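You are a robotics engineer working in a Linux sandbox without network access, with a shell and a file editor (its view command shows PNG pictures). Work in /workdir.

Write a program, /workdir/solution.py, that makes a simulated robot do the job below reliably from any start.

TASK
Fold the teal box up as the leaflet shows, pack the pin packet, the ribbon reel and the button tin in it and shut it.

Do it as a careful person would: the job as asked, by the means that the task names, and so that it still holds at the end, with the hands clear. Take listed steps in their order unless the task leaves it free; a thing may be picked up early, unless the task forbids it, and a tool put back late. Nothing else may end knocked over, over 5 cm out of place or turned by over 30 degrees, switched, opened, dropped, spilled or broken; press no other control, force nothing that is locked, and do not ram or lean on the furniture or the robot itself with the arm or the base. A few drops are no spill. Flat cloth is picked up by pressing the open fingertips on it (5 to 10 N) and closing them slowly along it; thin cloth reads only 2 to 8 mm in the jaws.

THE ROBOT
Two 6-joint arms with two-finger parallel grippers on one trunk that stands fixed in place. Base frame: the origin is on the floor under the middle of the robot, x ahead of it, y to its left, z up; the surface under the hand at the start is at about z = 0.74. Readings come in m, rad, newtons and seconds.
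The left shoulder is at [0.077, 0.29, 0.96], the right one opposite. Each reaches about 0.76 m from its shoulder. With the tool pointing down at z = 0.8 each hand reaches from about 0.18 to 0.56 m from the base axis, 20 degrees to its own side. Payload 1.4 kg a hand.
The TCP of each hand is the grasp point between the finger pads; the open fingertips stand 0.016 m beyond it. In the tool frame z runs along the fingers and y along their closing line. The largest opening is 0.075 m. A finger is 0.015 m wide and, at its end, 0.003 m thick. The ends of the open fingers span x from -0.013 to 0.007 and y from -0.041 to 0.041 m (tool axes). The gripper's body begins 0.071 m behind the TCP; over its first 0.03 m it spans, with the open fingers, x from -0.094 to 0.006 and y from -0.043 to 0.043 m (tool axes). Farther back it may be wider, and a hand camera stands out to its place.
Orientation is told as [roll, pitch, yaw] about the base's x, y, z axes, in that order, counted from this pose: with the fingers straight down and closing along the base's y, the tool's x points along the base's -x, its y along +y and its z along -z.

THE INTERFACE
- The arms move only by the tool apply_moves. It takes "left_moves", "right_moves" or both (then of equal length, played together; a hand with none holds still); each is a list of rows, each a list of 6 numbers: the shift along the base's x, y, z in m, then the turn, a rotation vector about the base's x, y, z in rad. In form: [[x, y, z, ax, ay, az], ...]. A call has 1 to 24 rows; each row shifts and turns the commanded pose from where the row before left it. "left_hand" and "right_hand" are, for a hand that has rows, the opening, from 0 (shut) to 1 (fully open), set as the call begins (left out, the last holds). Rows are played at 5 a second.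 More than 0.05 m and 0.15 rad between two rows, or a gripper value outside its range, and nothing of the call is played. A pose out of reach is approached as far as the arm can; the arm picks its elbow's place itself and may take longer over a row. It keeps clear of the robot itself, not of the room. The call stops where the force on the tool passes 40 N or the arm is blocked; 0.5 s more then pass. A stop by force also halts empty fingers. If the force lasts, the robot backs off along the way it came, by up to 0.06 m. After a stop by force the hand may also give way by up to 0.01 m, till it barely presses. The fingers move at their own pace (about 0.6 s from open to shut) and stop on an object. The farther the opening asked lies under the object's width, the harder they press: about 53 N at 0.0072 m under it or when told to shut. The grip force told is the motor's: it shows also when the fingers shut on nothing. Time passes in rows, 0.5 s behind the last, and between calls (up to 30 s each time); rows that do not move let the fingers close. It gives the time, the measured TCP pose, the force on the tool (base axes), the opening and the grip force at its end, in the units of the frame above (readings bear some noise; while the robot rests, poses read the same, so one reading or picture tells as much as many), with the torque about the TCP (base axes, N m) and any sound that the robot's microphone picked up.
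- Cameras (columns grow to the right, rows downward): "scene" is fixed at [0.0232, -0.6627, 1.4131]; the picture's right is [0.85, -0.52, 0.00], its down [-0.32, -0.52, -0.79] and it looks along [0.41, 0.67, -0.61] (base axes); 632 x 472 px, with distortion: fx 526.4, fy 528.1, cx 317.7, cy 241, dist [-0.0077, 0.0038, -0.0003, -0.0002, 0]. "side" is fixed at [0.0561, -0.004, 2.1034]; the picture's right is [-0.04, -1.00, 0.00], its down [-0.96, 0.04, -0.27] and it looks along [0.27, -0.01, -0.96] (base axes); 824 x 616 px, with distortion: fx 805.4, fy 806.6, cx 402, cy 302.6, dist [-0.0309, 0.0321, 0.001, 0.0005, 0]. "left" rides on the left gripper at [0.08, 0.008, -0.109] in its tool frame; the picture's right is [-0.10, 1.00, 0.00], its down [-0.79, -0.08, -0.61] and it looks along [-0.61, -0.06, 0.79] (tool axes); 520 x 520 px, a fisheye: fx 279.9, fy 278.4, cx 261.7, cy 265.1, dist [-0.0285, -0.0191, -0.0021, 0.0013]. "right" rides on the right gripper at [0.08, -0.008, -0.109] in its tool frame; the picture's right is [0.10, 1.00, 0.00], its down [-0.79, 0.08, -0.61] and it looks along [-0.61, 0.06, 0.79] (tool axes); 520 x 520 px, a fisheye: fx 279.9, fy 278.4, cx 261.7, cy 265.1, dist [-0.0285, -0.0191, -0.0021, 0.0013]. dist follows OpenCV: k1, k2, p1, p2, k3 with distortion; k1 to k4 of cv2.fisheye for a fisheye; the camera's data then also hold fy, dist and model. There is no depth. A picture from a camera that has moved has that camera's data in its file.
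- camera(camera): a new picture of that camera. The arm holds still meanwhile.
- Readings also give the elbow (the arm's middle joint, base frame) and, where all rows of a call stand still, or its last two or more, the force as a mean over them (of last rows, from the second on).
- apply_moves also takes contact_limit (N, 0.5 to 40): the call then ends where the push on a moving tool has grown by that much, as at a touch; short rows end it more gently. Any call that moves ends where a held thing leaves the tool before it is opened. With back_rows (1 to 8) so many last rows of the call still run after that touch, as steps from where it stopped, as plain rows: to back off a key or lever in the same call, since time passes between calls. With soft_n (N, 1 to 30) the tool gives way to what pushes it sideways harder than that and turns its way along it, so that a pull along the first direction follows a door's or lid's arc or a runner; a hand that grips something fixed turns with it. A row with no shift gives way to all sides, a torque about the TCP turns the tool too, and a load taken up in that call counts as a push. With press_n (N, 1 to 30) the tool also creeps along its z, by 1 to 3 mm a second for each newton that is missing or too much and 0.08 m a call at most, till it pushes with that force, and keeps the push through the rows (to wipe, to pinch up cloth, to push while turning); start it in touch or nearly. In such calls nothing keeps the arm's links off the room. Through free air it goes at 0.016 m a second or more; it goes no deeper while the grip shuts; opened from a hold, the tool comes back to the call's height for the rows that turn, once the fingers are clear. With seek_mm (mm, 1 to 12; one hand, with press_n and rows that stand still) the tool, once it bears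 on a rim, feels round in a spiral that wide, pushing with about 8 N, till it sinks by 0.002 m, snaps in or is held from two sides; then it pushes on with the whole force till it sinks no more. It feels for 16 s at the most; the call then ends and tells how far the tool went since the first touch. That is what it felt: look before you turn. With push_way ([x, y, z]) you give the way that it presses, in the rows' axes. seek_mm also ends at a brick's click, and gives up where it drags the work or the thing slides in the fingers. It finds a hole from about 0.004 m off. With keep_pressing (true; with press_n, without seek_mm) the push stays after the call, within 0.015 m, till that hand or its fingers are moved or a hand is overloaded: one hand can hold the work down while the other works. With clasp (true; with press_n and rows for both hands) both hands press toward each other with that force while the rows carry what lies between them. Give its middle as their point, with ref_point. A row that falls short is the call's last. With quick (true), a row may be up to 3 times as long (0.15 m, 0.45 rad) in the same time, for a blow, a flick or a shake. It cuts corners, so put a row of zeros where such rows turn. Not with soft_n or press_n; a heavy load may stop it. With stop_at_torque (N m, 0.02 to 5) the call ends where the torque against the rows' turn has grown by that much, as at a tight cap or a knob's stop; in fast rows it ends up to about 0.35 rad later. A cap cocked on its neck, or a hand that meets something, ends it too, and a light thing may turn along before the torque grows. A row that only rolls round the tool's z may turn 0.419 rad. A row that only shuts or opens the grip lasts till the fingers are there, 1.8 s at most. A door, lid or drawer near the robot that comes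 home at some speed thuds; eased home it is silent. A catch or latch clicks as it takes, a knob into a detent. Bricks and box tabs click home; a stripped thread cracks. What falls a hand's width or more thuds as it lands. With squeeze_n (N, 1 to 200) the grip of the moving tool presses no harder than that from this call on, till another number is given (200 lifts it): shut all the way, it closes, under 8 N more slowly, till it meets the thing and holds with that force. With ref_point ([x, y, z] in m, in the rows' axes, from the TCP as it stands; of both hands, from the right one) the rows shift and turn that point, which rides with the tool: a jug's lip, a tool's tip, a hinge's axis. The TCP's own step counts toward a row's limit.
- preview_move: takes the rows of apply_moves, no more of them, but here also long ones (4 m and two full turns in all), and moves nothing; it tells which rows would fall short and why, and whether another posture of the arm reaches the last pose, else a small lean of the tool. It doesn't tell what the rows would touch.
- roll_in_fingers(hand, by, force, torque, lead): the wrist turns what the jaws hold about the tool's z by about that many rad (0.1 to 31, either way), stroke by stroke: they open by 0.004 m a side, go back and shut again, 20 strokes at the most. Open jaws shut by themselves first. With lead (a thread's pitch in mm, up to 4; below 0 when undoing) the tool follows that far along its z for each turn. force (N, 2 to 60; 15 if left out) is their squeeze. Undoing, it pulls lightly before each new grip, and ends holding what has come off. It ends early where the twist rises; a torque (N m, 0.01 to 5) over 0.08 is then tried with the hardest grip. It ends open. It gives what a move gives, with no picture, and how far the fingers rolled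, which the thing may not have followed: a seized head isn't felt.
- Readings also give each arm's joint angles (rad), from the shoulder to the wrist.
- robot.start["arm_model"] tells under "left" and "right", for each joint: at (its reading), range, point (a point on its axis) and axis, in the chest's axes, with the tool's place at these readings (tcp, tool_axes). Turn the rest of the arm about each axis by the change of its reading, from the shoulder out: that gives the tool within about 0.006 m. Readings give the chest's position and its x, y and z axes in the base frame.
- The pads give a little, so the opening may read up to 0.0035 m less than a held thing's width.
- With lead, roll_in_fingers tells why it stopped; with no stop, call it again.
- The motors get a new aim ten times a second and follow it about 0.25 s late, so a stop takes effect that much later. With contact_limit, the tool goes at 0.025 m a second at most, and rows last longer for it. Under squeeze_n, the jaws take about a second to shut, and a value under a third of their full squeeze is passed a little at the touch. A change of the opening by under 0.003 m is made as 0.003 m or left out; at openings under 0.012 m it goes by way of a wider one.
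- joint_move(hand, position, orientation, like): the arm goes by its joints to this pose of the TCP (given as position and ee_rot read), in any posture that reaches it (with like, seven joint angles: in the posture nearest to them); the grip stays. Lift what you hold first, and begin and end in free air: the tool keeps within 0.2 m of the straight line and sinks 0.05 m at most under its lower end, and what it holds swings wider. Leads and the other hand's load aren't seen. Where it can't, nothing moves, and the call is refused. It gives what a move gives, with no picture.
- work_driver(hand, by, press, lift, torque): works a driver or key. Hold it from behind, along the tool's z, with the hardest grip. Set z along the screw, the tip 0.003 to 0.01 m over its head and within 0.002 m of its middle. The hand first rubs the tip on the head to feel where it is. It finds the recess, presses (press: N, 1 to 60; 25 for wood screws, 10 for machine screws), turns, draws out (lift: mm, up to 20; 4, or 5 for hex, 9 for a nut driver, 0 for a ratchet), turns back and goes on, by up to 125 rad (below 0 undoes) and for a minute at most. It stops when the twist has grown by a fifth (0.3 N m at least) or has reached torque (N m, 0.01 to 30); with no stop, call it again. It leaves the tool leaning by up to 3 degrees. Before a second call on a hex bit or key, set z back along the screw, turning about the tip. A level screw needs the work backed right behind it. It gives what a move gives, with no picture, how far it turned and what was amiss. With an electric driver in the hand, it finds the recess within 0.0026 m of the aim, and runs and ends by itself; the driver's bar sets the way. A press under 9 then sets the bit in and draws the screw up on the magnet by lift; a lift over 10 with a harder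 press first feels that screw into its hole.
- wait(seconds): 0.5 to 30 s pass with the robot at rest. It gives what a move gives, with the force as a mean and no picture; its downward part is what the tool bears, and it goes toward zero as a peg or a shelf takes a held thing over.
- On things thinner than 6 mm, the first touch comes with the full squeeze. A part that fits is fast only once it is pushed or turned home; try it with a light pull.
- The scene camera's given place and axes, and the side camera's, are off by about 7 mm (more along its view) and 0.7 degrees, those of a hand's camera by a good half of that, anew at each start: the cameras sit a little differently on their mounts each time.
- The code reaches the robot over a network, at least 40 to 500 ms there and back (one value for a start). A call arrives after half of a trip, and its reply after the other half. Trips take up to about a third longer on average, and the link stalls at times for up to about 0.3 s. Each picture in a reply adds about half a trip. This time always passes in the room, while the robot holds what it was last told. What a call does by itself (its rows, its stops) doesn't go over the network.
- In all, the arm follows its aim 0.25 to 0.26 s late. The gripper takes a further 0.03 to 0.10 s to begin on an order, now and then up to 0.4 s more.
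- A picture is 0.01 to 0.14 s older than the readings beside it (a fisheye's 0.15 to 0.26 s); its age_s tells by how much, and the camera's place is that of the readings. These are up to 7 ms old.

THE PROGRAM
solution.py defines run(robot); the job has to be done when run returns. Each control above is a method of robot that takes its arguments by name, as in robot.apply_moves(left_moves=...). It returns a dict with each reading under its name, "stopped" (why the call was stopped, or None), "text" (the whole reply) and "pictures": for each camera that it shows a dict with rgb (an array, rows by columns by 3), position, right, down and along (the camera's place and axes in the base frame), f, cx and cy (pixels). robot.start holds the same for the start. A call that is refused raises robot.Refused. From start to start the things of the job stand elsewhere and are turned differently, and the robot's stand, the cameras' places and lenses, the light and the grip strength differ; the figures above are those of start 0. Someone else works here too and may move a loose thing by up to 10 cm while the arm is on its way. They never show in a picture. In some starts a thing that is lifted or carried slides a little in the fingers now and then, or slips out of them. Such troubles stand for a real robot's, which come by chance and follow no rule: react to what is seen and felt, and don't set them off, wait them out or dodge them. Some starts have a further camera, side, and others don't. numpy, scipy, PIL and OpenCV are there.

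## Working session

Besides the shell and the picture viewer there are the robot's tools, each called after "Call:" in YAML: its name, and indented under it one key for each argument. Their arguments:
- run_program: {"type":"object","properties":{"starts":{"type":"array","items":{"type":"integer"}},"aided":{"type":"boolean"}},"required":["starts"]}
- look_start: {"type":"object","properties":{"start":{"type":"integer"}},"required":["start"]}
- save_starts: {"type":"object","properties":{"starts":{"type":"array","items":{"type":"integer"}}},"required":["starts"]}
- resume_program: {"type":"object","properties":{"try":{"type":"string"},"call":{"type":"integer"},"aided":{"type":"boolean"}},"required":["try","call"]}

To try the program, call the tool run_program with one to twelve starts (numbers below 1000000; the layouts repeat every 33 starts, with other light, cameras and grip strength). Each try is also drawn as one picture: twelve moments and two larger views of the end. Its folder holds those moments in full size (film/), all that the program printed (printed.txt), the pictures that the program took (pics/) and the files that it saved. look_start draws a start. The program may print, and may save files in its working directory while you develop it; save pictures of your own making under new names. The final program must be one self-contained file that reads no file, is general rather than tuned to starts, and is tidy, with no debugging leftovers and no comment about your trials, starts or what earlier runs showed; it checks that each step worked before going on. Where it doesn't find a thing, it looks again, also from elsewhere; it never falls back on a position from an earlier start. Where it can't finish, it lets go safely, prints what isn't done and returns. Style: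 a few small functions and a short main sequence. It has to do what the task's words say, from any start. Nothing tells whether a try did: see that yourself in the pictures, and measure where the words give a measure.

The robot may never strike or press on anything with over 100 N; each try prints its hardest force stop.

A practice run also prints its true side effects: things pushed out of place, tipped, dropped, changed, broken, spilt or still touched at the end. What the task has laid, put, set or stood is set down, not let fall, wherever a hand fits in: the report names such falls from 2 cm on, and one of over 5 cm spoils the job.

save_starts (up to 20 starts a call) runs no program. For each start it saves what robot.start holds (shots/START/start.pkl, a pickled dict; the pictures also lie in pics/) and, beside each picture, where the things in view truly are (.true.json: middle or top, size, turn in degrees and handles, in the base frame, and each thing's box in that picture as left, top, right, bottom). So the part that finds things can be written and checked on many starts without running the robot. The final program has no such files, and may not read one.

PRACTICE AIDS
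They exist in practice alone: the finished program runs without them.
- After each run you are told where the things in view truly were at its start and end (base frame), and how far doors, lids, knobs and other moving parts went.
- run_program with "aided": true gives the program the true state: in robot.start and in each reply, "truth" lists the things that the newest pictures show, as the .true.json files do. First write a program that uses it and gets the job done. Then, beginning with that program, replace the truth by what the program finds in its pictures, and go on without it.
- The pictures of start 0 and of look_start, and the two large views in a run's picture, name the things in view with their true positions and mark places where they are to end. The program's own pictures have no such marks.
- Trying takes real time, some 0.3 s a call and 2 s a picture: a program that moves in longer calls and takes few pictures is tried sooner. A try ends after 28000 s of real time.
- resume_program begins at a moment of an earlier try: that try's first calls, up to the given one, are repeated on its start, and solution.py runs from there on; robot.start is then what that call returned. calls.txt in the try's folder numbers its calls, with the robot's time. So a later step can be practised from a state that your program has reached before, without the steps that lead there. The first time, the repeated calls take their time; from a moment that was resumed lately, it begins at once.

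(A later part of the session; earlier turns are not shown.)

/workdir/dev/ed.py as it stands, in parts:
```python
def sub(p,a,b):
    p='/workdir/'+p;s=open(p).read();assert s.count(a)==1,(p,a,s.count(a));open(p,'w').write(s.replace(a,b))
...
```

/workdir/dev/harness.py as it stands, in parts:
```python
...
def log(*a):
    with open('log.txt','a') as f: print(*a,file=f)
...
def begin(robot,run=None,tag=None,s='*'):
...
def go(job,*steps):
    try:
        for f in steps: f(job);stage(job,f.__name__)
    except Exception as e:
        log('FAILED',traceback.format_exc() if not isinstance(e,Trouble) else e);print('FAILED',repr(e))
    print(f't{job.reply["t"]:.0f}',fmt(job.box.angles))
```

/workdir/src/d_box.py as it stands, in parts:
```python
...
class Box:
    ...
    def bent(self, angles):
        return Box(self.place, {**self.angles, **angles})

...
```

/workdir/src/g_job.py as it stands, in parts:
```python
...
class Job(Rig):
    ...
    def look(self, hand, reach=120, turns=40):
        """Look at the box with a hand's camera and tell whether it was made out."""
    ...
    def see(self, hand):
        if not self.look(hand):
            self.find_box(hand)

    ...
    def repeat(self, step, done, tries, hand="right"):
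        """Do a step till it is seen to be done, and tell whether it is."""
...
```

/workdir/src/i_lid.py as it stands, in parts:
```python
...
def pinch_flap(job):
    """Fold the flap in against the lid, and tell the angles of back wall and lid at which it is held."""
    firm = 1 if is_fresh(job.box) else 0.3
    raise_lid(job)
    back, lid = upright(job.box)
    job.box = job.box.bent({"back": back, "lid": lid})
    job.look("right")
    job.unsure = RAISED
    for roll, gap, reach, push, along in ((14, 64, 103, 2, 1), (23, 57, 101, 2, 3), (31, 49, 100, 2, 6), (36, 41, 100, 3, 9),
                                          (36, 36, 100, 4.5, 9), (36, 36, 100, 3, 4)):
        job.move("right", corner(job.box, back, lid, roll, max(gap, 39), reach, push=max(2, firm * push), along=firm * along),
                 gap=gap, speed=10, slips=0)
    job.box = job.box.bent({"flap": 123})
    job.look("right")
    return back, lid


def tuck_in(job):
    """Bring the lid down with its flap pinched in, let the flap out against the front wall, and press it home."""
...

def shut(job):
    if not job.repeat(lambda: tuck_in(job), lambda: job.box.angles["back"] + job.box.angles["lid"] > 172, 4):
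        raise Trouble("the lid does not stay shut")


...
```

```bash
cd /workdir; cat src/h_fold.py
```

```text
# ---------------------------------------------------------------- moving and holding the box

# The box's places for the two halves of the job, each with the spot by which the left hand holds it down.
FOLDING, PACKING = ((380, -350, -17), (10, 276, 3)), ((400, -165, -180), (0, -10, 3))
TURNING = np.array([435.0, -295.0, 0])      # where its middle is while it is turned round


def survey(job):
    """Find the box and the goods, and learn the arms' errors on the way."""
    job.lookout("left", 0)
    job.find_box("right")
    job.lookout("right", 1)
    job.look("right")
    job.park("right")
    find_goods(job)
    job.park("left")


def find_goods(job):
    arm, scores = job.arms["left"], dict.fromkeys(SIZES, 0.6)
    for index in range(len(LOOKOUTS["left"])):
        job.lookout("left", index)
        job.look("left")
        for name in SIZES:
            score, place = see_thing(name, job.picture, arm.where() @ arm.mount, np.array([470, 100, TABLE + 16]), 300)
            if score > scores[name]:
                scores[name] = score
                job.found(name, place)
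        if index and len(job.goods) == len(SIZES):
            job.tray = np.array([place[:2, 3] for place in job.goods.values()])
            return
    raise Trouble("not all the goods are to be seen")


def clear_of_tray(job, place):
    """A place for the box, swung round the right arm's base till it keeps off the tray."""
    base = job.arms["right"].base
    for angle in range(0, -16, -1):
        box = job.box.moved(np.r_[carry(about(base, spin(Z, angle)), np.r_[place[:2], 0])[:2], place[2] + angle])
        if np.linalg.norm(outline_points(box)[:, None, :2] - job.tray, axis=-1).min() > 110:
            break
    return box


def way_to(box, goal):
    """Boxes along the way to a goal; a wide turn is made where there is room for it."""
    ends = [np.r_[carry(end.frame(), MIDDLE)[:2], end.place[2]] for end in (box, goal)]
    if abs(ends[1][2] - ends[0][2]) > 30:
        spot = np.array([TURNING[0], min(TURNING[1], ends[1][1])])
        ends[1:1] = [np.r_[spot, ends[0][2] + share * (ends[1][2] - ends[0][2])] for share in (0.15, 0.8)]
    marks = [mark for a, b in zip(ends, ends[1:])
             for mark in np.linspace(a, b, 2 + int(np.abs((b - a) / [20, 20, 7]).max()))[1:]]
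    return [box] + [centred(box, mark, mark[2]) for mark in marks]


def wall_grip(box, name, along, flip, lean):
    """The hand that pinches a wall from above, leaning along it."""
    if name == "front":
        return box.frame() @ hand_at(np.array([along, -73.2, 22]), spin(Y, lean) @ -Z, Y * flip)
    wall = box.bent({name: np.clip(box.angles[name], 80, 96)}).panels()[name]
    return wall @ hand_at(np.array([along, 22, 0]), spin(Z, lean) @ -Y, Z * flip)


def dragging_way(job, boxes, grip):
    """The hand's poses at some boxes, as far as it can follow them."""
    tools = (wall_grip(box, *grip) for box in boxes)
    return list(takewhile(lambda tool: job.room("right", [tool, raised(tool, 50)]) > 0.04, tools))


def dragging_grip(job, box, goal):
    """The grip that brings a box farthest toward a goal, and the share of the way that it does."""
    boxes, best = way_to(box, goal), (None, 0)
    walls = [name for name in ("front", *SIDES) if box.angles[name] > (38 if name in SIDES else 80)]
    for lean, along, name, flip in product((0, -20, 20), (0, -25, 25), walls, (1, -1)):
        share = (len(dragging_way(job, boxes, (name, along, flip, lean))) - 1) / (len(boxes) - 1)
        if share > best[1]:
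            best = (name, along, flip, lean), share
        if share == 1:
            break
    return best


def drag(job, goal):
    """Take the box by a wall and bring it as far toward a goal as that grip allows."""
    grip, share = dragging_grip(job, job.box, goal)
    if not share:
        raise Trouble("the box is out of reach")
    job.hover("right", raised(wall_grip(job.box, *grip), 50), gap=OPEN)
    boxes = way_to(job.box, goal)
    tools = dragging_way(job, boxes, grip) or [wall_grip(job.box, *grip)]
    job.move("right", tools[0], gap=45, speed=12)
    if not 1 < job.grip("right", 0) < 14:
        raise Trouble("the wall is not between the fingers")
    job.move("right", *[raised(tool, 3) for tool in tools], tools[-1], speed=25, rest=1)
    job.box = boxes[len(tools) - 1]
    job.grip("right", 45)
    job.move("right", raised(tools[-1], 55), gap=OPEN, rest=1, free=True)


def bring(job, place):
    goal = clear_of_tray(job, place)
    if distance(job.box.frame(), goal.frame()) > 18:
        job.park("left")
    if not job.repeat(lambda: drag(job, goal), lambda: distance(job.box.frame(), goal.frame()) < 18, 6):
        raise Trouble("the box could not be brought into reach")


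def hold_down(job, spot):
    """Press the left hand's two fingertips on a spot, given in the box's frame, and leave them there."""
    arm, corner = job.arms["left"], np.array([6, 0, 16.0])
    goods = np.array([np.r_[thing[:3, 3] - 25 * Z, 45] for thing in job.goods.values()])

    def tool(lean, twist):
        point = carry(job.box.frame(), spot)
        return leaning(point, arm.base - point, lean, corner, twist)

    def step():
        square = (heading(job.box.frame()[:3, 1]) - heading(arm.base - carry(job.box.frame(), spot)) + 90) % 180 - 90
        options = [(lean, np.clip(square, -most, most)) for lean in (45, 41, 37) for most in (50, 40, 30, 20, 10, 0)]
        option = job.choose("left", [option for option in options if arm.room([tool(*option)], goods) > 0] or options,
                            lambda *option: [tool(*option), raised(tool(*option), 65)])
        job.hover("left", raised(tool(*option), 65), gap=OPEN)
        force = 11.5 * arm.bending(*pushing(tool(*option), -13 * Z, corner))[1]
        job.move("left", tool(*option), pushing(tool(*option), -force * Z, corner), speed=12, rest=1)
        if carry(arm.where(), corner)[2] > TABLE + spot[2] + 9:
            raise Trouble("the left hand has met something")
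        job.seen_from = "left"

    job.park("right")
    if not job.repeat(step, lambda: arm.load.any() and job.seen_from == "left", 4, "left"):
        raise Trouble("the box could not be held down")


def steady(job):
    """See to it that the box is at its station and held down there."""
    if job.station:
        (place, spot), arm = job.station, job.arms["left"]
        off = np.linalg.norm((carry(arm.where(), TIP) - carry(job.box.frame(), spot))[:2])
        strayed = distance(job.box.frame(), clear_of_tray(job, place).frame()) > (18 if job.cramped else 48)
        job.cramped = False
        if strayed or not arm.load.any():
            bring(job, place)
        if strayed or not arm.load.any() or off > 26:
            hold_down(job, spot)


# ---------------------------------------------------------------- creasing

ROLL = 31.0


class Clamp:
    """The right hand astride a crease: one finger pins the card inside it, the other one lifts the panel."""

    def __init__(self, box, name, along, flip):
        self.name, self.line, self.flip = name, box.hinge(name) @ pose(along * X), flip
        self.width, self.angle = free_edge(box, name)
        self.edge = self.width * cos(self.angle)
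        self.inside = min({"rim": 34, "front": 36}.get(name, 50), 68 - self.edge)

    def at(self, gap, roll, height=0.0, down=0.0, outer=0.0, inward=0.0):
        """Roll lifts the outer finger. The hand presses down and inward (N); the outer fingertip takes outer of it."""
        rotation = spin(X, roll) @ np.c_[np.cross(Y * self.flip, -Z), Y * self.flip, -Z]
        pin = TIP - self.flip * (gap + 2.7) / 2 * Y
        tool = self.line @ pose(np.array([0, -self.inside - 1.35, height + CARD / 2]) - rotation @ pin, rotation)
        return pushing(tool, -down * Z - inward * self.line[:3, 1], pin, -self.line[:3, 0] * outer * gap * cos(roll))

    def floor(self):
        return self.inside + {"rim": 22, "front": 34}.get(self.name, 4)

    def route(self):
        return [self.at(OPEN, -2, 60), self.at(OPEN, -2), self.at(50, ROLL, down=27)]

    def follow(self, arm):
        """Go on from where the pin finger has got to."""
        pin = carry(inverse(self.line) @ arm.where(), TIP - self.flip * (arm.gap + 2.7) / 2 * Y)
        shift = pin[1] + self.inside + 1.35
        self.line = self.line @ pose(shift * Y)
        return shift


def free_edge(box, name):
    """How far from its crease, and at what angle, the edge lies by which a panel is lifted."""
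    frames = box.panels()
    points = ([carry(frames["inner"], (0, 39.9, 0)), carry(frames["inner"], (0, 0, -2))] if name in ROLLED
              else [carry(frames[name], (0, OUTLINES[name][:, 1].max(), 0))])
    _, out, up = max(carry(inverse(box.hinge(name)), points), key=lambda point: point[1])
    return np.hypot(out, up), heading((out, up))


def lifting_way(width, inside, angle, limit):
    """Rows of (panel's angle, roll, gap) in which the outer pad keeps its hold on the rising edge."""
    above_tip, way = max(0, width * sin(angle) - 1), []
    for now in np.arange(angle, limit):
        edge = np.array([inside + width * cos(now) + 1.35 * sin(now), width * sin(now) - 1.35 * cos(now) - 1.35])
        roll = heading(edge) - np.degrees(np.arcsin(min(1, above_tip / np.linalg.norm(edge))))
        if roll > ROLL or now > 86 + roll:
            break
        row = np.array([now, roll, np.sqrt(max(edge @ edge - above_tip ** 2, 1))])
        if len(way) > 1 and np.abs((row - way[-2])[1:] / [4, 2.2]).max() < 1:
            way.pop()
        way.append(row)
    return way


def clamp_options(name):
    if name in ROLLED:
        return [(-16 * flip, flip) for flip in (1, -1)]
    middle = {"left wing": 10, "right wing": -10}.get(name, 0)
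    return [(middle + shift, flip) for shift in ((0, -20, 20, -40, 40) if name in SIDES else (0, -15, 15))
            for flip in (1, -1)]


def level(job, clamp):
    """Stand both fingertips down and take from the readings what the arm's error is there."""
    arm, line = job.arms["right"], clamp.line
    for _ in range(3):
        job.move("right", clamp.at(OPEN, -2, down=16, outer=8), speed=12, rest=1)
        tool = inverse(line) @ arm.where()
        tip, skew = carry(tool, TIP), -2.06 - np.degrees(np.arcsin(tool[2, 1] * clamp.flip))
        if abs(skew) > 8 or abs(tip[2]) > 9:
            raise Trouble("the fingertips have not come down as they should")
        arm.error = arm.solve(line @ pose(-tip[2] * Z) @ about(tip, spin(X, skew)) @ tool)[0] - arm.joints
        if abs(skew) < 1.5 and abs(tip[2]) < 3:
            return


def catch_edge(job, clamp):
    """Close the fingers till the outer one has come to rest against the edge of a low panel."""
    arm = job.arms["right"]
    job.move("right", clamp.at(OPEN, -2, down=19, outer=2.5, inward=2), speed=12)
    clamp.follow(arm)
    for attempt in range(5):
        gap = arm.gap
        job.move("right", clamp.at(gap - 3, -2, down=27 if attempt else 19, outer=2.5, inward=6 if attempt else 3),
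                 gap=30, squeeze_n=17 if attempt else 11, speed=14)
        if abs(clamp.follow(arm) + arm.gap - gap) < 2 and attempt:
            break
    if arm.gap < clamp.edge + 8:
        raise Trouble("the outer finger has missed the edge")


def close_in(job, clamp):
    """Stand astride a crease and close the fingers as far as the panel lets them."""
    low = clamp.angle < 25 and clamp.name != "front"
    if low or clamp.name == "rim":
        level(job, clamp)
    if low:
        catch_edge(job, clamp)
    else:
        job.move("right", clamp.at(OPEN, -2, down=21, outer=2.5, inward=2), speed=12)
        job.move("right", clamp.at(60, -2, down=24, inward=4), gap=clamp.floor(), squeeze_n=14, speed=6, rest=3)
        clamp.follow(job.arms["right"])


def roll_up(job, clamp, way, floor, squeeze=17):
    """Go through rows of (roll, gap, lifting force) while the fingers close to floor, and tell the last roll."""
    job.play("right", [clamp.at(gap, roll, down=27, outer=-lift, inward=5) for roll, gap, lift in way],
             floor, rest=1, squeeze_n=squeeze)
    return way[-1][0]


def lift_edge(job, clamp, peak, hold):
    """Roll the hand so that the panel rises, and tell the angle that it reaches and the hand's roll."""
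    arm = job.arms["right"]
    if clamp.angle < 25 or arm.gap > 58:
        way = lifting_way(clamp.width, arm.gap - clamp.edge, clamp.angle, peak)
        rows = [(roll, gap, 6 * cos(now) * min(1, (now - clamp.angle) / 25)) for now, roll, gap in way]
        reached, roll = way[-1][0], roll_up(job, clamp, rows, way[-1][2] - 3)
    else:
        roll = ROLL if peak > 90 else 5
        reached = 90 + roll_up(job, clamp, np.linspace((0, arm.gap, 0), (roll, arm.gap, -3), 8), clamp.inside * cos(roll) - 1)
    if peak > 90 + ROLL and clamp.angle > 25 and clamp.inside > 41 and arm.gap < clamp.inside + 8:
        press_over(job, clamp, peak, hold)
        reached = peak
    rest = max(clamp.angle, 0.66 * reached - 12)
    return {"inner": 1.1 * rest} if clamp.name == "rim" else {clamp.name: rest}, roll


def erect_rim(job, clamp):
    """Press the outer finger flat on the inner wall and lift it by its root, so that the crease below it gives."""
    arm, shut = job.arms["right"], clamp.inside + 8
    roll_up(job, clamp, np.linspace((0, arm.gap, 0), (0, shut, 2), 5), shut - 5)
    clamp.follow(arm)
    roll_up(job, clamp, np.linspace((2, arm.gap, 6), (7, arm.gap, 14), 4), shut - 12, 30)
    roll_up(job, clamp, np.linspace((7, arm.gap, 14), (14, shut - 6, 14), 5), shut - 12, 30)
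    roll_up(job, clamp, np.linspace((14, arm.gap, 12), (ROLL, shut - 12, 0), 7), shut - 16, 20)
    job.wait(4)
    return {"rim": 42, "inner": 38}, ROLL


def crease_rim(job, clamp):
    return lift_edge(job, clamp, 170, 0) if clamp.angle < 25 else erect_rim(job, clamp)


def lift_front(job, clamp):
    """Bring the front wall up by the curl at its top."""
    arm, front = job.arms["right"], job.box.angles["front"]
    roll = np.interp(front, [0, 30], [ROLL, 18])
    floor = (clamp.inside + 10) * cos(roll) + 47 * sin(roll)
    roll_up(job, clamp, np.linspace((0, arm.gap, 0), (roll, floor, 2), 8), floor - 2)
    job.wait(2)
    return {"front": front + 12}, roll


def press_over(job, clamp, peak, hold):
    """With the outer fingertip, press a panel that is past upright further over, and keep it there a while."""
    lever = clamp.inside * sin(ROLL) + 1
    tips = [np.array([clamp.inside + lever * cos(now) + 1.35 * sin(now), lever * sin(now) - 1.35 * cos(now) - 1.35])
            for now in np.linspace(90 + ROLL, peak, 4)]
    job.move("right", *[clamp.at(np.linalg.norm(tip), heading(tip), down=26, outer=outer, inward=7)
                        for tip, outer in zip(tips, (3, 7, 9, 9))],
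             gap=np.linalg.norm(tips[-1]), squeeze_n=14, speed=8, rest=2)
    job.wait(hold)
    clamp.follow(job.arms["right"])
    job.move("right", clamp.at(job.arms["right"].gap, ROLL, down=14), speed=25)


def stroke(job, name, bend, *how):
    """Stand astride a crease, bend its panel on as far as one grip takes it, and let go."""
    steady(job)
    arm = job.arms["right"]
    option = job.choose("right", clamp_options(name), lambda *option: Clamp(job.box, name, *option).route())
    job.hover("right", Clamp(job.box, name, *option).route()[0][0], gap=OPEN)
    clamp = Clamp(job.box, name, *option)
    job.unsure = ROLLED if name in ROLLED else [name]
    aside = pose(max(0, clamp.inside + clamp.edge - 59) * clamp.line[:3, 1])
    job.move("right", aside @ clamp.at(OPEN, -2, 55)[0], aside @ clamp.at(OPEN, -2, 12)[0], clamp.at(OPEN, -2, 12),
             speed=20, gap=OPEN, rest=1, free=True)
    job.settle("right", 3.5)
    job.move("right", clamp.at(OPEN, -2, -1), speed=7)
    close_in(job, clamp)
    expected, roll = bend(job, clamp, *how)
    job.box = job.box.bent(expected)
    clamp.follow(arm)
    job.move("right", clamp.at(0.7 * arm.gap + 0.3 * OPEN, 0.9 * roll, down=12), clamp.at(OPEN, 0.6 * roll, down=10),
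             clamp.at(OPEN, 5, down=6), clamp.at(OPEN, 5), gap=OPEN, squeeze_n=200, speed=25)
    job.move("right", clamp.at(OPEN, -2, 60), speed=20, rest=1, free=True)


def crease_up(job, name, enough, peak=154, hold=12):
    """Crease a panel, stroke by stroke, till it stands by itself at enough degrees."""
    job.repeat(lambda: stroke(job, name, lift_edge, peak, hold), lambda: job.box.angles[name] >= enough, 7)
    if job.box.angles[name] < enough - 10:
        raise Trouble(f"the {name} does not stay folded")


def fold_sides(job):
    """Raise one side where the blank lies, take the blank by it to the right hand, and raise the other."""
    def ease(name):
        routes = [Clamp(job.box, name, *option).route() for option in clamp_options(name)]
        lift = max(10 * min(job.room("right", route), 0.05) + job.arms["right"].bending(*route[-1])[1] for route in routes)
        return lift + min(0.6, 3 * dragging_grip(job, job.box.bent({name: 60}), clear_of_tray(job, FOLDING[0]))[1])

    first, second = sorted(SIDES, key=ease, reverse=True)
    crease_up(job, first, 50)
    job.station = FOLDING
    crease_up(job, second, 81)
    crease_up(job, first, 81)


# ---------------------------------------------------------------- ears and front wall

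def ear_grip(box, name, angle, flip, lean, twist=0.0):
    """The hand that pinches an ear from above, leaning toward its root, and twists it inward with twist (N mm)."""
    ear = box.bent({PANELS[name][0]: 89, name: angle}).panels()[name]
    down = -np.sign(ear[2, 0]) * X
    tool = ear @ hand_at(3 * down + 42 * Y, cos(lean) * down + sin(lean) * Y, Z * flip)
    return pushing(tool, np.zeros(3), torque=twist * ear[:3, 0])


def bend_ear(job, name):
    def arc(first, last, grip, twist=0.0):
        return [ear_grip(job.box, name, angle, *grip, twist) for angle in np.linspace(first, last, 9)]

    steady(job)
    start = max(job.box.angles[name], 14)
    top, *grip = job.choose("right", [(top, flip, lean) for top in (155, 150, 145, 135) for lean in (0, -12, 12)
                                      for flip in (1, -1)], lambda top, *grip: arc(start, top, grip))
    job.hover("right", raised(ear_grip(job.box, name, start, *grip)[0], 55), gap=OPEN)
    tool, job.unsure = ear_grip(job.box, name, start, *grip)[0], [name]
    job.move("right", raised(tool, 40), tool, speed=12)
    if not 1 < job.grip("right", 0) < 5:
        raise Trouble("the ear is not between the fingers")
    job.move("right", *arc(start, top, grip, 230), speed=25, rest=1)
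    job.wait(12 if "front" in name else 5)
    job.move("right", *arc(top, 0.59 * top, grip, 20), speed=25)
    job.box = job.box.bent({name: 0.58 * top})
    job.grip("right", 25)
    job.move("right", raised(job.arms["right"].goal(), 35))
    job.move("right", raised(job.arms["right"].goal(), 22), gap=OPEN, rest=1, free=True)


def fold_ears(job):
    for name, enough in (("right back ear", 76), ("left back ear", 76), ("right front ear", 84), ("left front ear", 84)):
        if not job.repeat(lambda: bend_ear(job, name), lambda: job.box.angles[name] >= enough, 3):
            if job.box.angles[name] < enough - 10:
                raise Trouble(f"the {name} does not stay folded")


def astride(box, flip, tip, lean, gap, inward=0.0, down=0.0):
    """A hand astride the front wall, with its outer fingertip at (y, z) of the box and leaning out to the front."""
    rotation, frame, outer = spin(X, lean), box.frame(), TIP - flip * gap / 2 * Y
    tool = frame @ hand_at(np.r_[0.0, tip], rotation @ -Z, rotation @ Y * flip, outer)
    return pushing(tool, inward * frame[:3, 1] - down * Z), gap


def curl_of(box):
    return box.angles["rim"] + box.angles["inner"]


def rolling_way(box, flip):
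    """The outer finger pushes the front wall upright; the inner one goes round the inner wall and folds it down."""
    def point(name, local, **angles):
        return carry(Box(np.zeros(3), box.angles).bent(angles).panels()[name], local)[1:] - (0, TABLE)

    def push(front, force, off=0.0):
        y, z = min(point("inner", (0, 0, -2), front=front), point("front", (0, 43, -CARD / 2), front=front), key=lambda p: p[0])
        return astride(box, flip, (y - off, np.clip(z - 11, 12, 36)), 0, OPEN, force, min(force, 2.5))

    def fold(curl, height, inward, down):
        rim = np.interp(curl, [first, 180], [box.angles["rim"], 80])
        tip = np.array([-75.5, height])
        span = point("inner", (0, 28, -CARD / 2), front=92, rim=rim, inner=curl - rim) - tip
        return astride(box, flip, tip, heading(span), np.linalg.norm(span), inward, down)

    front, first = box.angles["front"], min(curl_of(box), 140)
    way = [push(front, 0, off=8)]
    way += [push(front + share * (92 - front), 1.5 + 1.5 * share) for share in (0.3, 0.6, 0.85, 1)]
    way += [astride(box, flip, (-75.5, 36), lean, gap, 4, 2.5) for lean, gap in ((45, OPEN), (48, 62), (46, 50))]
    return way + [fold(*row) for row in [(first, 36, 2.5, 2.5), (100, 36, 1.5, 4), (115, 32, 1.5, 5.5), (130, 27, 2, 6), (150, 23, 2.5, 6)]
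                  if row[0] >= first]


def roll_front(job):
    """Roll the front wall over the ears, pinch both walls, and wipe the inner one down till its tabs click home."""
    def at(height, gap, inward=0.0, down=0.0, inner=-68.5):
        return astride(job.box, flip, (inner - gap, height), 0, gap, inward, down)[0]

    steady(job)
    flip, = job.choose("right", [(1,), (-1,)], lambda flip: [stop for stop, _ in rolling_way(job.box, flip)])
    job.hover("right", raised(rolling_way(job.box, flip)[0][0][0], 70), gap=OPEN, over=85)
    ((start, _), _), *way = rolling_way(job.box, flip)
    job.unsure, clicks = ROLLED, job.clicks
    job.move("right", raised(start, 65), raised(start, 30), squeeze_n=25, rest=1, free=True)
    job.settle("right")
    job.move("right", start, speed=10)
    job.box = job.box.bent({"front": 50, "rim": 38, "inner": 55})
    job.insist("right", way)
    job.move("right", at(19, 10, 3, 5), gap=0, squeeze_n=50, speed=4, rest=3)
    if job.clicks == clicks and job.arms["right"].gap < 15:
        job.move("right", at(19, 10, -10, 5), speed=12)
        job.move("right", at(19, 19, -11, 5), gap=19, rest=1)
        if job.clicks == clicks:
            job.move("right", at(17, 19, -11, 14), speed=8, rest=1)
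    if job.arms["right"].gap < 22:
        job.box = job.box.bent(LOCKED)
    job.move("right", at(20, 30, inner=-58), gap=30, squeeze_n=200, speed=25)
    job.move("right", at(22, OPEN, inner=-28), gap=OPEN)
    job.move("right", at(95, OPEN, inner=-28), rest=1, free=True)


def press_home(job, force):
    """Press on the top of the rolled wall, over its tabs."""
    def tool(flip):
        return job.box.frame() @ hand_at(np.array([0, -71, 47.0]), -Z, X * flip)

    steady(job)
    flip, = job.choose("right", [(1,), (-1,)], lambda flip: [tool(flip), raised(tool(flip), 45)])
    job.hover("right", raised(tool(flip), 45), gap=OPEN)
    job.move("right", raised(tool(flip), 10), rest=1, free=True)
    job.settle("right")
    job.move("right", tool(flip), pushing(tool(flip), -force * Z), speed=9, rest=3)
    job.move("right", tool(flip), raised(tool(flip), 45), rest=1)


def fold_front(job):
    """Crease the inner wall, the wall's top and the front wall till a finger can push it, and roll it in."""
    def step():
        if job.box.angles["front"] < 8 and curl_of(job.box) < 68:
            stroke(job, "rim", crease_rim)
        elif job.box.angles["front"] < 31:
            stroke(job, "front", lift_front)
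        else:
            roll_front(job)

    if not job.repeat(step, lambda: job.box.angles["front"] > 80, 14):
        raise Trouble("the front wall does not stay rolled in")
    for force in (18, 26, 30):
        job.repeat(lambda: press_home(job, force), lambda: job.clicks, 1)
    if job.box.angles["front"] < 80:
        raise Trouble("the front wall's tabs do not catch")
```

```bash
cd /workdir; cat src/e_see.py src/f_goods.py; cat dev/stub.py dev/harness.py; cat solution.py | tail -60
```

```text
# ---------------------------------------------------------------- seeing the box

def border_points(name, spacing=4.0):
    """Points round a panel in its own frame, the outward normals there, and which lie on cut edges."""
    outline, points, normals = OUTLINES[name], [], []
    for a, b in zip(outline, np.roll(outline, -1, 0)):
        length = np.linalg.norm(b - a)
        if length > 6:
            along, count = (b - a) / length, int(length / spacing)
            points += [a + along * (1.5 + (length - 3) * (k + 0.5) / count) for k in range(count)]
            normals += [(along[1], -along[0])] * count
    points, cut = np.pad(points, ((0, 0), (0, 1))), np.ones(len(points), bool)
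    for other in HINGES:
        if name in (other, PANELS[other][0]):
            x, y, _ = (points if other == name else carry(inverse(JOINTS[other]), points)).T
            root = OUTLINES[other][np.abs(OUTLINES[other][:, 1]) < 0.1, 0]
            cut &= (np.abs(y) > 0.1) | (x < root.min()) | (x > root.max())
    return points, np.pad(normals, ((0, 0), (0, 1))), cut


def solid(name):
    """The planes that bound a panel in its own frame, as outward normals and offsets, and which of them are teal."""
    corners = np.pad(cv2.convexHull(OUTLINES[name].astype(np.float32))[:, 0].astype(float), ((0, 0), (0, 1)))
    ends, (points, _, cut) = np.roll(corners, -1, 0), BORDERS[name]
    out = np.cross(unit(ends - corners), Z)
    nearest = np.linalg.norm(points - (corners + ends)[:, None] / 2, axis=-1).argmin(1)
    return np.r_[out, [Z, -Z]], np.r_[(corners * out).sum(1), CARD / 2, CARD / 2], np.r_[~cut[nearest], True, True]


BORDERS = {name: border_points(name) for name in PANELS}
SOLIDS = {name: solid(name) for name in PANELS}


def outline_points(box):
    return np.concatenate([carry(frame, BORDERS[name][0]) for name, frame in box.panels().items()])


def skin_points(box):
    """Points all over the box, as balls of no size."""
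    rings = [carry(frame, BORDERS[name][0][::2] * share + BORDERS[name][0].mean(0) * (1 - share))
             for name, frame in box.panels().items() for share in (1, 0.65, 0.3)]
    return np.pad(np.concatenate(rings), ((0, 0), (0, 1)))


def first_hit(frames, eye, rays):
    """How near the box is first met along each ray (1 at the ray's end, 0 for never), and whether it is teal there."""
    nearness, teal = np.zeros(rays.shape[:-1]), np.zeros(rays.shape[:-1], bool)
    for name, frame in frames.items():
        normals, offsets, faces = SOLIDS[name]
        outside = normals @ carry(inverse(frame), eye) - offsets
        crossings, toward = np.inner((-normals / outside[:, None]) @ frame[:3, :3].T, rays), outside > 0
        entry = crossings[toward].min(0)
        hit = entry > np.maximum(crossings[~toward].max(0), nearness)
        nearness[hit], teal[hit] = entry[hit], faces[toward][crossings[toward][:, hit].argmin(0)]
    return nearness, teal


def box_edges(box, view, camera):
    """Where teal should end in a picture: the panel, the place in it, the pixel and the way out of the teal."""
    frames, eye, parts = box.panels(), camera[:3, 3], []
    for index, (name, frame) in enumerate(frames.items()):
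        points, out, _ = BORDERS[name]
        parts += [[np.full(len(points), index), points + face, carry(frame, points + face), np.cross(Z, out) @ frame[:3, :3].T]
                  for face in (CARD / 2 * Z, -CARD / 2 * Z)]
    panel, local, world, along = map(np.concatenate, zip(*parts))
    length = np.linalg.norm(world - eye, axis=1)
    aside = unit(np.cross(along, world - eye)) * length[:, None] / view.lens["f"]
    nearness, teal = first_hit(frames, eye, world - eye + np.multiply.outer([-0.01, 0.01], aside))
    keep = (teal[0] != teal[1]) & ((nearness.max(0) - 1) * length < 6)
    panel, local, world, along, way = (part[keep] for part in (panel, local, world, along, (2 * teal[0, :, None] - 1) * aside))
    nearness, teal = first_hit(frames, eye, world - eye + np.array([-1.5 * way, 1.2 * way, 2.2 * unit(way), 4 * unit(way)]))
    keep = teal[0] & ~teal[1] & ((nearness[1:].min(0) > 0) | ~teal[2:].any(0))
    pixels, normals = view.across(world, along, camera)
    normals *= np.sign(((view.project(world + way, camera) - pixels) * normals).sum(1))[:, None]
    keep &= (pixels > 3).all(1) & (pixels < np.array(view.rgb.shape[1::-1]) - 4).all(1) & (view.sample(view.blind, pixels) == 0)
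    return panel[keep], local[keep], pixels[keep], normals[keep]


def teal_ends(view, pixels, normals, reach):
    """For each pixel, how far along its normal the teal ends, and whether it does so within reach."""
    offsets = np.arange(-reach - 2, reach + 2.1, 0.5)
    line = pixels[:, None] + normals[:, None] * offsets[:, None]
    teal, red = view.sample(view.teal, line), view.sample(view.colour[..., 0], line)
    drop = teal[:, :-8] - np.minimum(teal[:, 8:], teal[:, 6:-2])
    border = (teal[:, :-8] > 0.16) & (drop > 0.13) & (view.sample(view.blind, line[:, 4:-4]) == 0)
    rise = np.minimum((red[:, 5:-3] - red[:, 3:-5]) / (red[:, 4:-4] + 100), 0.5)
    offset, height = peaks(rise * border * (1 - 0.4 * (offsets[4:-4] / reach) ** 2), offsets[4:-4])
    return offset, height > 0.025


def agreement(box, view, camera):
    """For each panel, how many of its edge points the picture bears out, and how many it does not."""
    panel, _, pixels, normals = box_edges(box, view, camera)
    found = teal_ends(view, pixels, normals, 1.5)[1]
    return np.array([np.bincount(panel[which], minlength=len(PANELS)) for which in (found, ~found)])


def table_points(middle, half, cell, height):
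    steps = np.arange(-half, half + 0.1, cell)
    return np.stack(np.broadcast_arrays(middle[0] + steps[:, None], middle[1] + steps, height), -1)


def search_box(box, view, camera, reach, yaws, cell=3.0):
    """The place, within reach and among these turns, where the box's outline covers the most teal."""
    half, middle = 258.0, carry(box.frame(), MIDDLE)
    points = table_points(middle, half + reach, cell, TABLE + CARD)
    seen = view.sample(view.card, view.project(points, camera)) * (points[..., 0] < TABLE_FAR)
    eye, best = camera[:3, 3], (-np.inf, box)
    for yaw in yaws:
        trial = centred(box, middle, box.place[2] + yaw)
        mask = np.zeros((int(2 * half / cell) + 1,) * 2, np.uint8)
        for name, frame in trial.panels().items():
            rays = carry(frame, np.pad(OUTLINES[name], ((0, 0), (0, 1)))) - eye
            shadow = eye + rays * ((TABLE + CARD - eye[2]) / np.minimum(rays[:, 2], -20))[:, None]
            cv2.fillPoly(mask, [np.round(16 * (shadow - middle + half)[:, 1::-1] / cell).astype(np.int32)], 1, shift=4)
        scores = cv2.matchTemplate(seen.astype(np.float32), mask.astype(np.float32), cv2.TM_CCORR)
        shift = cell * np.array(np.unravel_index(scores.argmax(), scores.shape)) - reach
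        if scores.max() > best[0]:
            best = scores.max(), box.moved(trial.place + np.r_[shift, 0])
    return best[1]


def state_of(error, box):
    return np.r_[error, box.place, [box.angles[name] for name in HINGES]]


def box_of(state):
    return Box(state[6:9], dict(zip(HINGES, state[9:])))


def fit_state(state, prior, spreads, view, camera_at, reaches, ignored=()):
    """Fit the arm's errors, the box's place and its hinges to a picture; also gives what the picture alone says."""
    def misses(trial):
        frames = np.array(list(box_of(trial).panels().values()))[panel]
        world = np.einsum("kij,kj->ki", frames[:, :3, :3], local) + frames[:, :3, 3]
        return ((view.project(world, camera_at(trial[:6])) - found) * normals).sum(1)

    for reach in reaches:
        panel, local, pixels, normals = box_edges(box_of(state), view, camera_at(state[:6]))
        offset, good = teal_ends(view, pixels, normals, reach)
        good &= ~np.isin(np.array(list(PANELS))[panel], ignored)
        panel, local, normals = panel[good], local[good], normals[good]
        found = pixels[good] + normals * offset[good, None]
        miss = misses(state)
        slope = np.array([(misses(state + 1e-4 * e) - miss) / 1e-4 if e @ spreads else 0 * miss
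                          for e in np.eye(len(state))]).T
        miss, trial = miss + slope @ (prior - state), state
        for scale in np.maximum(reach * np.array([0.6, 0.4, 0.3, 0.2, 0.15, 0.15]), 0.7):
            weight = 1 / (1 + ((miss + slope @ (trial - prior)) / scale) ** 2) ** 2 / max(1.5, scale) ** 2
            stiffness, pull = slope.T @ (weight[:, None] * slope), -slope.T @ (weight * miss)
            trial = prior + spreads ** 2 * np.linalg.solve(np.eye(len(state)) + stiffness * spreads ** 2, pull)
        state = trial
    return state, stiffness, pull + stiffness @ prior


def fold_choices(box, name, near):
    """Other angles for a hinge. Back wall and lid are tried together, and so are the front wall's three creases."""
    if name == "back":
        return [SHUT] + [{"back": back, "lid": lid, "flap": min(box.angles["flap"], 75)}
                         for back in range(0, 93, 4) for lid in range(0, 97, 6) if lid < 8 or back > 25]
    if name not in ROLLED:
        return [{name: angle} for angle in range(-32 if "ear" in name else 0, 128, 4)]
    front, curl = box.angles["front"], box.angles["rim"] + box.angles["inner"]
    fronts, curls = (range(-20, 21, 4), range(-50, 51, 5)) if near else (range(-90, 91, 6), range(-180, 181, 8))
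    return [LOCKED] + [{"front": front + a, "rim": share * (curl + b), "inner": (1 - share) * (curl + b)}
                       for a in fronts for b in curls for share, most in ((0.1, 70), (0.46, 125))
                       if -3 < front + a < 72 and -3 < curl + b < most]


def coverage(box, view, camera):
    """How many more teal pixels than others the box covers in a picture."""
    mask = np.zeros(view.card.shape, np.uint8)
    for name, frame in box.panels().items():
        cv2.fillPoly(mask, [np.round(8 * view.project(carry(frame, BORDERS[name][0]), camera)).astype(np.int32)], 1, shift=3)
    return view.card[mask > 0].sum()


def review_folds(box, view, camera, unsure):
    """Try other angles for the hinges that are unsure, and for those whose panels the picture belies."""
    def merit(choice):
        change = sum(abs(angle - box.angles[name]) for name, angle in choice.items())
        return coverage(box.bent(choice), view, camera) / 15 - 0.08 * change

    def verdict(choice):
        agreed, refuted = agreement(box.bent(choice), view, camera).sum(1)
        return merit(choice) + agreed - refuted, agreed

    belied = [name for name, agreed, refuted in zip(PANELS, *agreement(box, view, camera))
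              if refuted > max(8, agreed) and name in HINGES and name not in ("rim", *unsure)]
    worked = [name for name in unsure if name not in ROLLED[1:]]
    for name, expected in [(name, True) for name in worked] + [(name, False) for name in ["front"] * ("front" in unsure) + belied]:
        choice = max(sorted(fold_choices(box, name, expected), key=merit)[-40:], key=verdict)
        better, borne_out = np.subtract(verdict(choice), verdict({}))
        if better > 0 and (expected or (better > 20 and borne_out > 6)):
            box = box.bent(choice)
    return box


def see_box(box, view, camera_at, error, error_spread, unsure):
    """Match the box to a picture; unsure are the hinges that have just been worked."""
    ignored = [name for name in HINGES if set(lineage(name)) & set(unsure)]
    prior, spreads = state_of(error, box), np.r_[error_spread, 30, 30, 10, [0] * len(HINGES)]
    state = fit_state(prior, prior, spreads, view, camera_at, (24, 14, 8, 5, 3), ignored)[0]
    agreed, refuted = agreement(box_of(state), view, camera_at(state[:6])).sum(1)
    if agreed > 0.6 * refuted:
        state[9:] = prior[9:] = state_of(error, review_folds(box_of(state), view, camera_at(state[:6]), unsure))[9:]
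    spreads[9:] = [6 if name in unsure else 2.5 * (abs(angle) > 4) for name, angle in zip(HINGES, state[9:])]
    state, stiffness, pull = fit_state(state, prior, spreads, view, camera_at, (5, 3, 2, 2))
    agreed, refuted = agreement(box_of(state), view, camera_at(state[:6])).sum(1)
    return agreed / (agreed + refuted + 15), prior[9:], spreads[9:], stiffness, pull


# ---------------------------------------------------------------- seeing the goods

PACKET, REEL, TIN = "pin packet", "ribbon reel", "button tin"
SIZES = {PACKET: (90, 42), REEL: (50, 50), TIN: (49, 49)}
TALL, TRAY = 20.0, 6.0


def colour_mark(name, colours):
    """How much each pixel looks like the packet's red stripe, the reel's pink or the tin's yellow."""
    red, green, blue = np.moveaxis(colours / (colours.sum(-1, keepdims=True) + 30), -1, 0)
    if name == PACKET:
        return np.clip((np.minimum(red - green, red + blue - 2 * green) - 0.06) / 0.1, 0, 1)
    if name == REEL:
        return np.maximum(np.clip((np.minimum(red, blue) - green - 0.005) / 0.03, 0, 1), 0.6 * (colours.min(-1) > 228))
    return np.clip((np.minimum(2 * green - red - blue, red - blue) - 0.03) / 0.07, 0, 1)


def edge_ways(image):
    """The direction of the edge at each pixel as cosine and sine of twice its angle, faded where it is weak."""
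    du, dv = (cv2.Sobel(image, cv2.CV_32F, *order).reshape(*image.shape[:2], -1) / 8 for order in ((0, 1), (1, 0)))
    uu, vv, uv = (du * du).sum(-1), (dv * dv).sum(-1), (du * dv).sum(-1)
    return np.stack([uu - vv, 2 * uv], -1) / (uu + vv + 0.03 ** 2)[..., None]


def top_template(name, yaw, cell):
    """The outline of a thing's top, and where its colour mark lies."""
    x, y, _ = np.moveaxis(table_points((0, 0), 54, cell, 0.0) @ spin(Z, yaw), -1, 0)
    length, width = SIZES[name]
    if name == PACKET:
        beyond, mark = np.maximum(np.abs(x) - length / 2, np.abs(y) - width / 2), (np.abs(x) < 42) & (np.abs(y + 17) < 3)
    else:
        beyond = np.hypot(x, y) - width / 2
        mark = (beyond < -3) - 0.5 * (np.abs(beyond - 14) < 3)
    band = np.clip(1 - np.abs(beyond) / (1.5 * cell), 0, 1)
    outline = edge_ways(beyond.astype(np.float32)) * band[..., None] / band.sum()
    return outline.astype(np.float32), (mark / (mark > 0).sum()).astype(np.float32)


def match_top(name, view, camera, middle, reach, yaws, cell):
    points = table_points(middle, reach + 54, cell, middle[2] + TALL / 2)
    colours = cv2.GaussianBlur(view.sample(view.colour, view.project(points, camera)), (0, 0), 0.7)
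    edges, marks = edge_ways(np.log(colours + 40) * (2 / cell)), colour_mark(name, colours) * (points[..., 0] < TABLE_FAR)
    best = (-np.inf, None)
    for yaw in yaws if name == PACKET else [0]:
        outline, mark = top_template(name, yaw, cell)
        scores = (cv2.matchTemplate(edges, outline, cv2.TM_CCORR)
                  * np.clip(2.5 * cv2.matchTemplate(marks.astype(np.float32), mark, cv2.TM_CCORR), 0, 1))
        if scores.max() > best[0]:
            shift = cell * np.array(np.unravel_index(scores.argmax(), scores.shape)) - reach
            best = scores.max(), (middle + np.r_[shift, 0], yaw)
    return best


def see_thing(name, view, camera, middle, reach):
    """How well a thing is seen within reach of a point, and its pose."""
    _, (middle, yaw) = match_top(name, view, camera, middle, reach, range(0, 360, 6), 2)
    score, (middle, yaw) = match_top(name, view, camera, middle, 5, yaw + np.arange(-4, 5), 1)
    return score, pose(middle, spin(Z, yaw))
import sys;sys.path.insert(0,'/workdir/dev')
from harness import *
def run(robot):
    go(begin(robot),survey,fold_sides,fold_ears,fold_front,fold_lid,pack,shut)
from lib import *
import lib,time,traceback
T0=[0]
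def log(*a):
    with open('log.txt','a') as f: print(*a,file=f)
def tr(job):
    pl,a,_=truth(job.reply);return f'{pl[:3] if pl is not None else "-"} {fmt(a)}'
class Spy2(Spy):
    def __getattr__(s,k):
        f=getattr(s.r,k)
        def g(**a):
            out=f(**a);s.n+=1;s.last=out
            for l in out['text'].split('\n'):
                if k!='camera' and not re.match(r'(t|left_[\w ]+|right_[\w ]+|chest \w+|truth|taken): ',l) and 'joints allow' not in l:
                    key=re.sub(r'[-\d.]+','',l)
                    if key not in s.seen or 'heard' in l or 'short' in l: log(f'[{s.n}]',l[:200])
                    s.seen.add(key)
            return out
        return g
_look,_play=Job.look,Rig.play
def look_(job,hand,*a,**k):
    before=(job.box,list(job.unsure),job.bias.copy(),job.doubt.copy());ok=_look(job,hand,*a,**k);arm=job.arms[hand];pl,an,_=truth(job.robot.last)
    d='-' if pl is None else (job.box.place-pl[:3]+180)%360-180
    bad=' '.join(f'{SH[n]}{job.box.angles[n]:.0f}/{an[n]:.0f}' for n in an if abs(an[n]-job.box.angles[n])>3.5)
    log(f'L{job.robot.n} t{job.reply["t"]:.0f} {hand[0]} s{job.score:.2f} {job.box.place.round()} d{d} {fmt(job.box.angles)}',('| '+bad) if bad else '')
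    pickle.dump((hand,before,arm.joints,arm.mount,arm.error,job.box,pl,an),open(f'look{job.robot.n}.pkl','wb'))
    stage(job,f'job{job.robot.n}',False)
    return ok
def play_(job,hand,path,*a,**k):
    try: _play(job,hand,path,*a,**k)
    finally:
        arm=job.arms[hand];B=inverse(job.box.frame());fr=sys._getframe(1)
        while fr.f_code.co_name in('move','grip','play_','roll_up'): fr=fr.f_back
        if fr.f_code.co_name not in('travel','settle'): log(f'  m{job.robot.n} {fr.f_code.co_name} {hand[0]} tip{carry(B@arm.where(),TIP).round()} off{(carry(B@arm.where(),TIP)-carry(B@arm.goal(),TIP)).round()} g{arm.gap:.0f} f{(B[:3,:3]@arm.force).round()} {tr(job)}')
import sys
Job.look=look_;Rig.play=play_;Job.note=lambda job,t:log('  TROUBLE',t)
def stage(job,tag,say=True):
    pickle.dump(({a:b for a,b in job.__dict__.items() if a not in('robot','reply','picture')},job.robot.n),open(f'{tag}.pkl','wb'))
    if say: log(f'mark {tag}: call {job.robot.n} t{job.reply["t"]:.0f}')
def begin(robot,run=None,tag=None,s='*'):
    job=Job(Spy2(robot))
    if run:
        d,job.robot.n=pickle.load(open(sorted(glob.glob(f'/workdir/runs/{run:03d}_start{s}/{tag}.pkl'))[0],'rb'));job.__dict__.update(d);job.seen_from=None;job.unsure=d.get('unsure',())
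        if 'goods' in d:
            for k,v in job.__dict__.pop('goods').items(): job.found(k,v)
    for a in job.arms.values(): a.__dict__.setdefault("holds",False);a.__dict__.setdefault("cargo",np.zeros((0,3)))
    job.__dict__.setdefault("station",None);job.__dict__.setdefault("cramped",False)
    if job.tray is None and job.goods: job.tray=np.array([p[:2,3] for p in job.goods.values()])
    job.clicks=0;lib.RIGS.append(job);return job
def patch(job,run,s,n):
    "state at an old run's look, from the stage before it"
    hand,before,q,mount,err,box,pl,an=pickle.load(open(f'/workdir/runs/{run:03d}_start{s}/look{n}.pkl','rb'))
    job.box,job.bias,job.doubt=box,before[2],before[3];arm=job.arms[hand];arm.error=err;job.take_in(job.robot.start);arm.begin_at(arm.joints);job.robot.n=n;job.realign(hand);job.unsure=ROLLED;job.see(hand);return job
def go(job,*steps):
    try:
        for f in steps: f(job);stage(job,f.__name__)
    except Exception as e:
        log('FAILED',traceback.format_exc() if not isinstance(e,Trouble) else e);print('FAILED',repr(e))
    print(f't{job.reply["t"]:.0f}',fmt(job.box.angles))
import sys;sys.path.insert(0,'/workdir/dev')
from harness import *
def miss(job):
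    job.station = (PACKING[0], (3, -22, CARD + TALL));job.seen_from='right'
    back,lid=pinch_flap(job)
    job.move("right",corner(job.box,back,lid,25,60,104,push=2,along=2),gap=60)
    job.move("right",corner(job.box,back,lid,8,75,106,push=2),gap=75)
    job.move("right",corner(job.box,90,20,8,75,106,push=2,along=3))
    job.park("left")
    job.move("right",*[corner(job.box,90,a,0,75,100,tilt=0,push=2.5,along=(90-a)/25) for a in (35,50,65,80,90)],rest=8)
    job.box=job.box.bent({'back':53,'lid':56,'flap':72});job.unsure=RAISED
    job.move("right",raised(job.arms['right'].goal(),160),speed=20,rest=1)
    job.lookout("right",0);job.see("right")
def run(robot):
    go(begin(robot,79,'job628',19),miss,tuck_in,lambda job:job.look('right'))
```

```bash
cd /workdir/dev; cat ed.py; python3 - <<'E'
from ed import *
sub(I,'''    job.box = job.box.bent({"flap": 123})
    job.look("right")
    return back, lid''','''    job.box = job.box.bent({"flap": 123})
    return back, lid''')
sub(I,'''def shut(job):
    if not job.repeat(lambda: tuck_in(job), lambda: job.box.angles["back"] + job.box.angles["lid"] > 172, 4):
''','''def is_shut(job):
    back, lid = job.box.angles["back"], job.box.angles["lid"]
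    return not job.unsure and back > 78 and lid > 80 and back + lid > 172


def shut(job):
    if not job.repeat(lambda: tuck_in(job), lambda: is_shut(job), 3):
''')
E
cd /workdir; cat > solution.py <<'E'
import sys;sys.path.insert(0,'/workdir/dev')
from harness import *
def first(job):
    job.seen_from='right';tuck_in(job);job.see('right');log(is_shut(job))
def run(robot):
    go(begin(robot,79,'job628',19),first)
E
```

```text
def sub(p,a,b):
    p='/workdir/'+p;s=open(p).read();assert s.count(a)==1,(p,a,s.count(a));open(p,'w').write(s.replace(a,b))
def span(p,a,b,new):
    p='/workdir/'+p;s=open(p).read();i=s.index(a);j=s.index(b,i) if b else len(s);open(p,'w').write(s[:i]+new+s[j:])
A,B,C,D,E,F,G,H,I=['src/'+n for n in 'a_base.py b_arm.py c_cam.py d_box.py e_see.py f_goods.py g_job.py h_fold.py i_lid.py'.split()]
```

Call:
resume_program:
  try: "runs/079_start19"
  call: 628
  aided: true

```text
start 19: the program ran to its end; ended at 1211 s after 30 calls; force stops 0; side effects: none; picture: runs/083_start19/film.png
truly, at the start (base frame, m): teal box middle [0.33, -0.127, 0.741], turned 172.0 degrees; pin packet middle [0.487, 0.228, 0.756], turned -93.0 degrees; teal box inside top [0.33, -0.128, 0.743], turned 172.0 degrees; ribbon reel middle [0.412, 0.232, 0.756], turned 84.0 degrees; button tin middle [0.337, 0.249, 0.756], turned -104.0 degrees; teal box right front ear middle [0.242, -0.013, 0.741], turned to -0.0 degrees (shut 90.0, open 0.0); teal box front wall middle [0.344, -0.029, 0.741], turned to -0.0 degrees (shut 90.0, open 0.0); teal box wall top middle [0.347, -0.005, 0.741], turned to -0.0 degrees (shut 90.0, open 0.0); teal box right side middle [0.228, -0.112, 0.741], turned to 0.0 degrees (shut 90.0, open 0.0);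 teal box inner wall middle [0.351, 0.02, 0.741], turned to 0.0 degrees (shut 90.0, open 0.0); goods tray middle [0.412, 0.236, 0.745], turned -96.0 degrees; teal box left front ear middle [0.446, -0.042, 0.741], turned to -0.0 degrees (shut 90.0, open 0.0); teal box right back ear middle [0.214, -0.209, 0.741], turned to 0.0 degrees (shut 90.0, open 0.0); teal box left side middle [0.432, -0.141, 0.741], turned to 0.0 degrees (shut 90.0, open 0.0); teal box back wall middle [0.316, -0.224, 0.741], turned to -0.0 degrees (shut 90.0, open 0.0); teal box left back ear middle [0.418, -0.238, 0.741], turned to 0.0 degrees (shut 90.0, open 0.0)
truly, at the end (base frame, m): teal box middle [0.401, -0.178, 0.741], turned 178.0 degrees; pin packet middle [0.362, -0.185, 0.753], turned 90.0 degrees; teal box inside top [0.401, -0.18, 0.743], turned 178.0 degrees; ribbon reel middle [0.432, -0.214, 0.753], turned -78.0 degrees; button tin middle [0.432, -0.148, 0.753], turned 99.0 degrees; teal box right lid wing middle [0.325, -0.181, 0.765], turned to 94.1 degrees (shut 90.0, open 0.0); teal box right side middle [0.32, -0.176, 0.763], turned to 89.7 degrees (shut 90.0, open 0.0); teal box right back ear middle [0.342, -0.25, 0.763], turned to 89.4 degrees (shut 90.0, open 0.0); teal box lid middle [0.401, -0.185, 0.781], turned to 95.4 degrees (shut 90.0, open 0.0); teal box wall top middle [0.403, -0.104, 0.785], turned to 86.4 degrees (shut 90.0, open 0.0); teal box back wall middle [0.399, -0.256, 0.763], turned to 87.3 degrees (shut 90.0, open 0.0); teal box inner wall middle [0.403, -0.108, 0.764], turned to 92.7 degrees (shut 90.0, open 0.0); teal box lid flap middle [0.403, -0.113, 0.761], turned to 84.2 degrees (shut 90.0, open 0.0); teal box front wall middle [0.403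, -0.101, 0.763], turned to 89.3 degrees (shut 90.0, open 0.0); teal box left back ear middle [0.457, -0.253, 0.763], turned to 89.5 degrees (shut 90.0, open 0.0); teal box left lid wing middle [0.478, -0.185, 0.765], turned to 89.7 degrees (shut 90.0, open 0.0)
truly, parts that move: teal box right front ear turns from 90 (shut) to 0 (open) degrees: -0 at the start, -0 to 89.5 on the way, 89.5 at the end; teal box front wall turns from 90 (shut) to 0 (open) degrees: -0 at the start, -0 to 89.3 on the way, 89.3 at the end; teal box wall top turns from 90 (shut) to 0 (open) degrees: -0 at the start, -0 to 86.5 on the way, 86.4 at the end; teal box right side turns from 90 (shut) to 0 (open) degrees: 0 at the start, 0 to 89.7 on the way, 89.7 at the end; teal box inner wall turns from 90 (shut) to 0 (open) degrees: 0 at the start, 0 to 92.7 on the way, 92.7 at the end; teal box left front ear turns from 90 (shut) to 0 (open) degrees: -0 at the start, -0 to -0 on the way, -0 at the end; teal box right back ear turns from 90 (shut) to 0 (open) degrees: 0 at the start, 0 to 90.1 on the way, 89.4 at the end; teal box left side turns from 90 (shut) to 0 (open) degrees: 0 at the start, 0 to 89.7 on the way, 89.7 at the end
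t1211 F91 Rim80 In99 B87 Lid99 Fl87 LS91 LF93 LB92 LW91 RS90 RF92 RB86 RW95
```

```bash
cd /workdir; ls runs | tail -22 | tr '\n' ' '; cp dev/stub.py solution.py; rm -rf old/src_084; cp -r src old/src_084; nproc
```

```text
077_start20 078_start1 078_start17 078_start25 078_start30 078_start4 078_start9 079_start12 079_start15 079_start19 079_start2 079_start25 079_start30 079_start4 079_start7 080_start36 080_start48 080_start52 080_start63 081_start19 082_start19 083_start19 2
```

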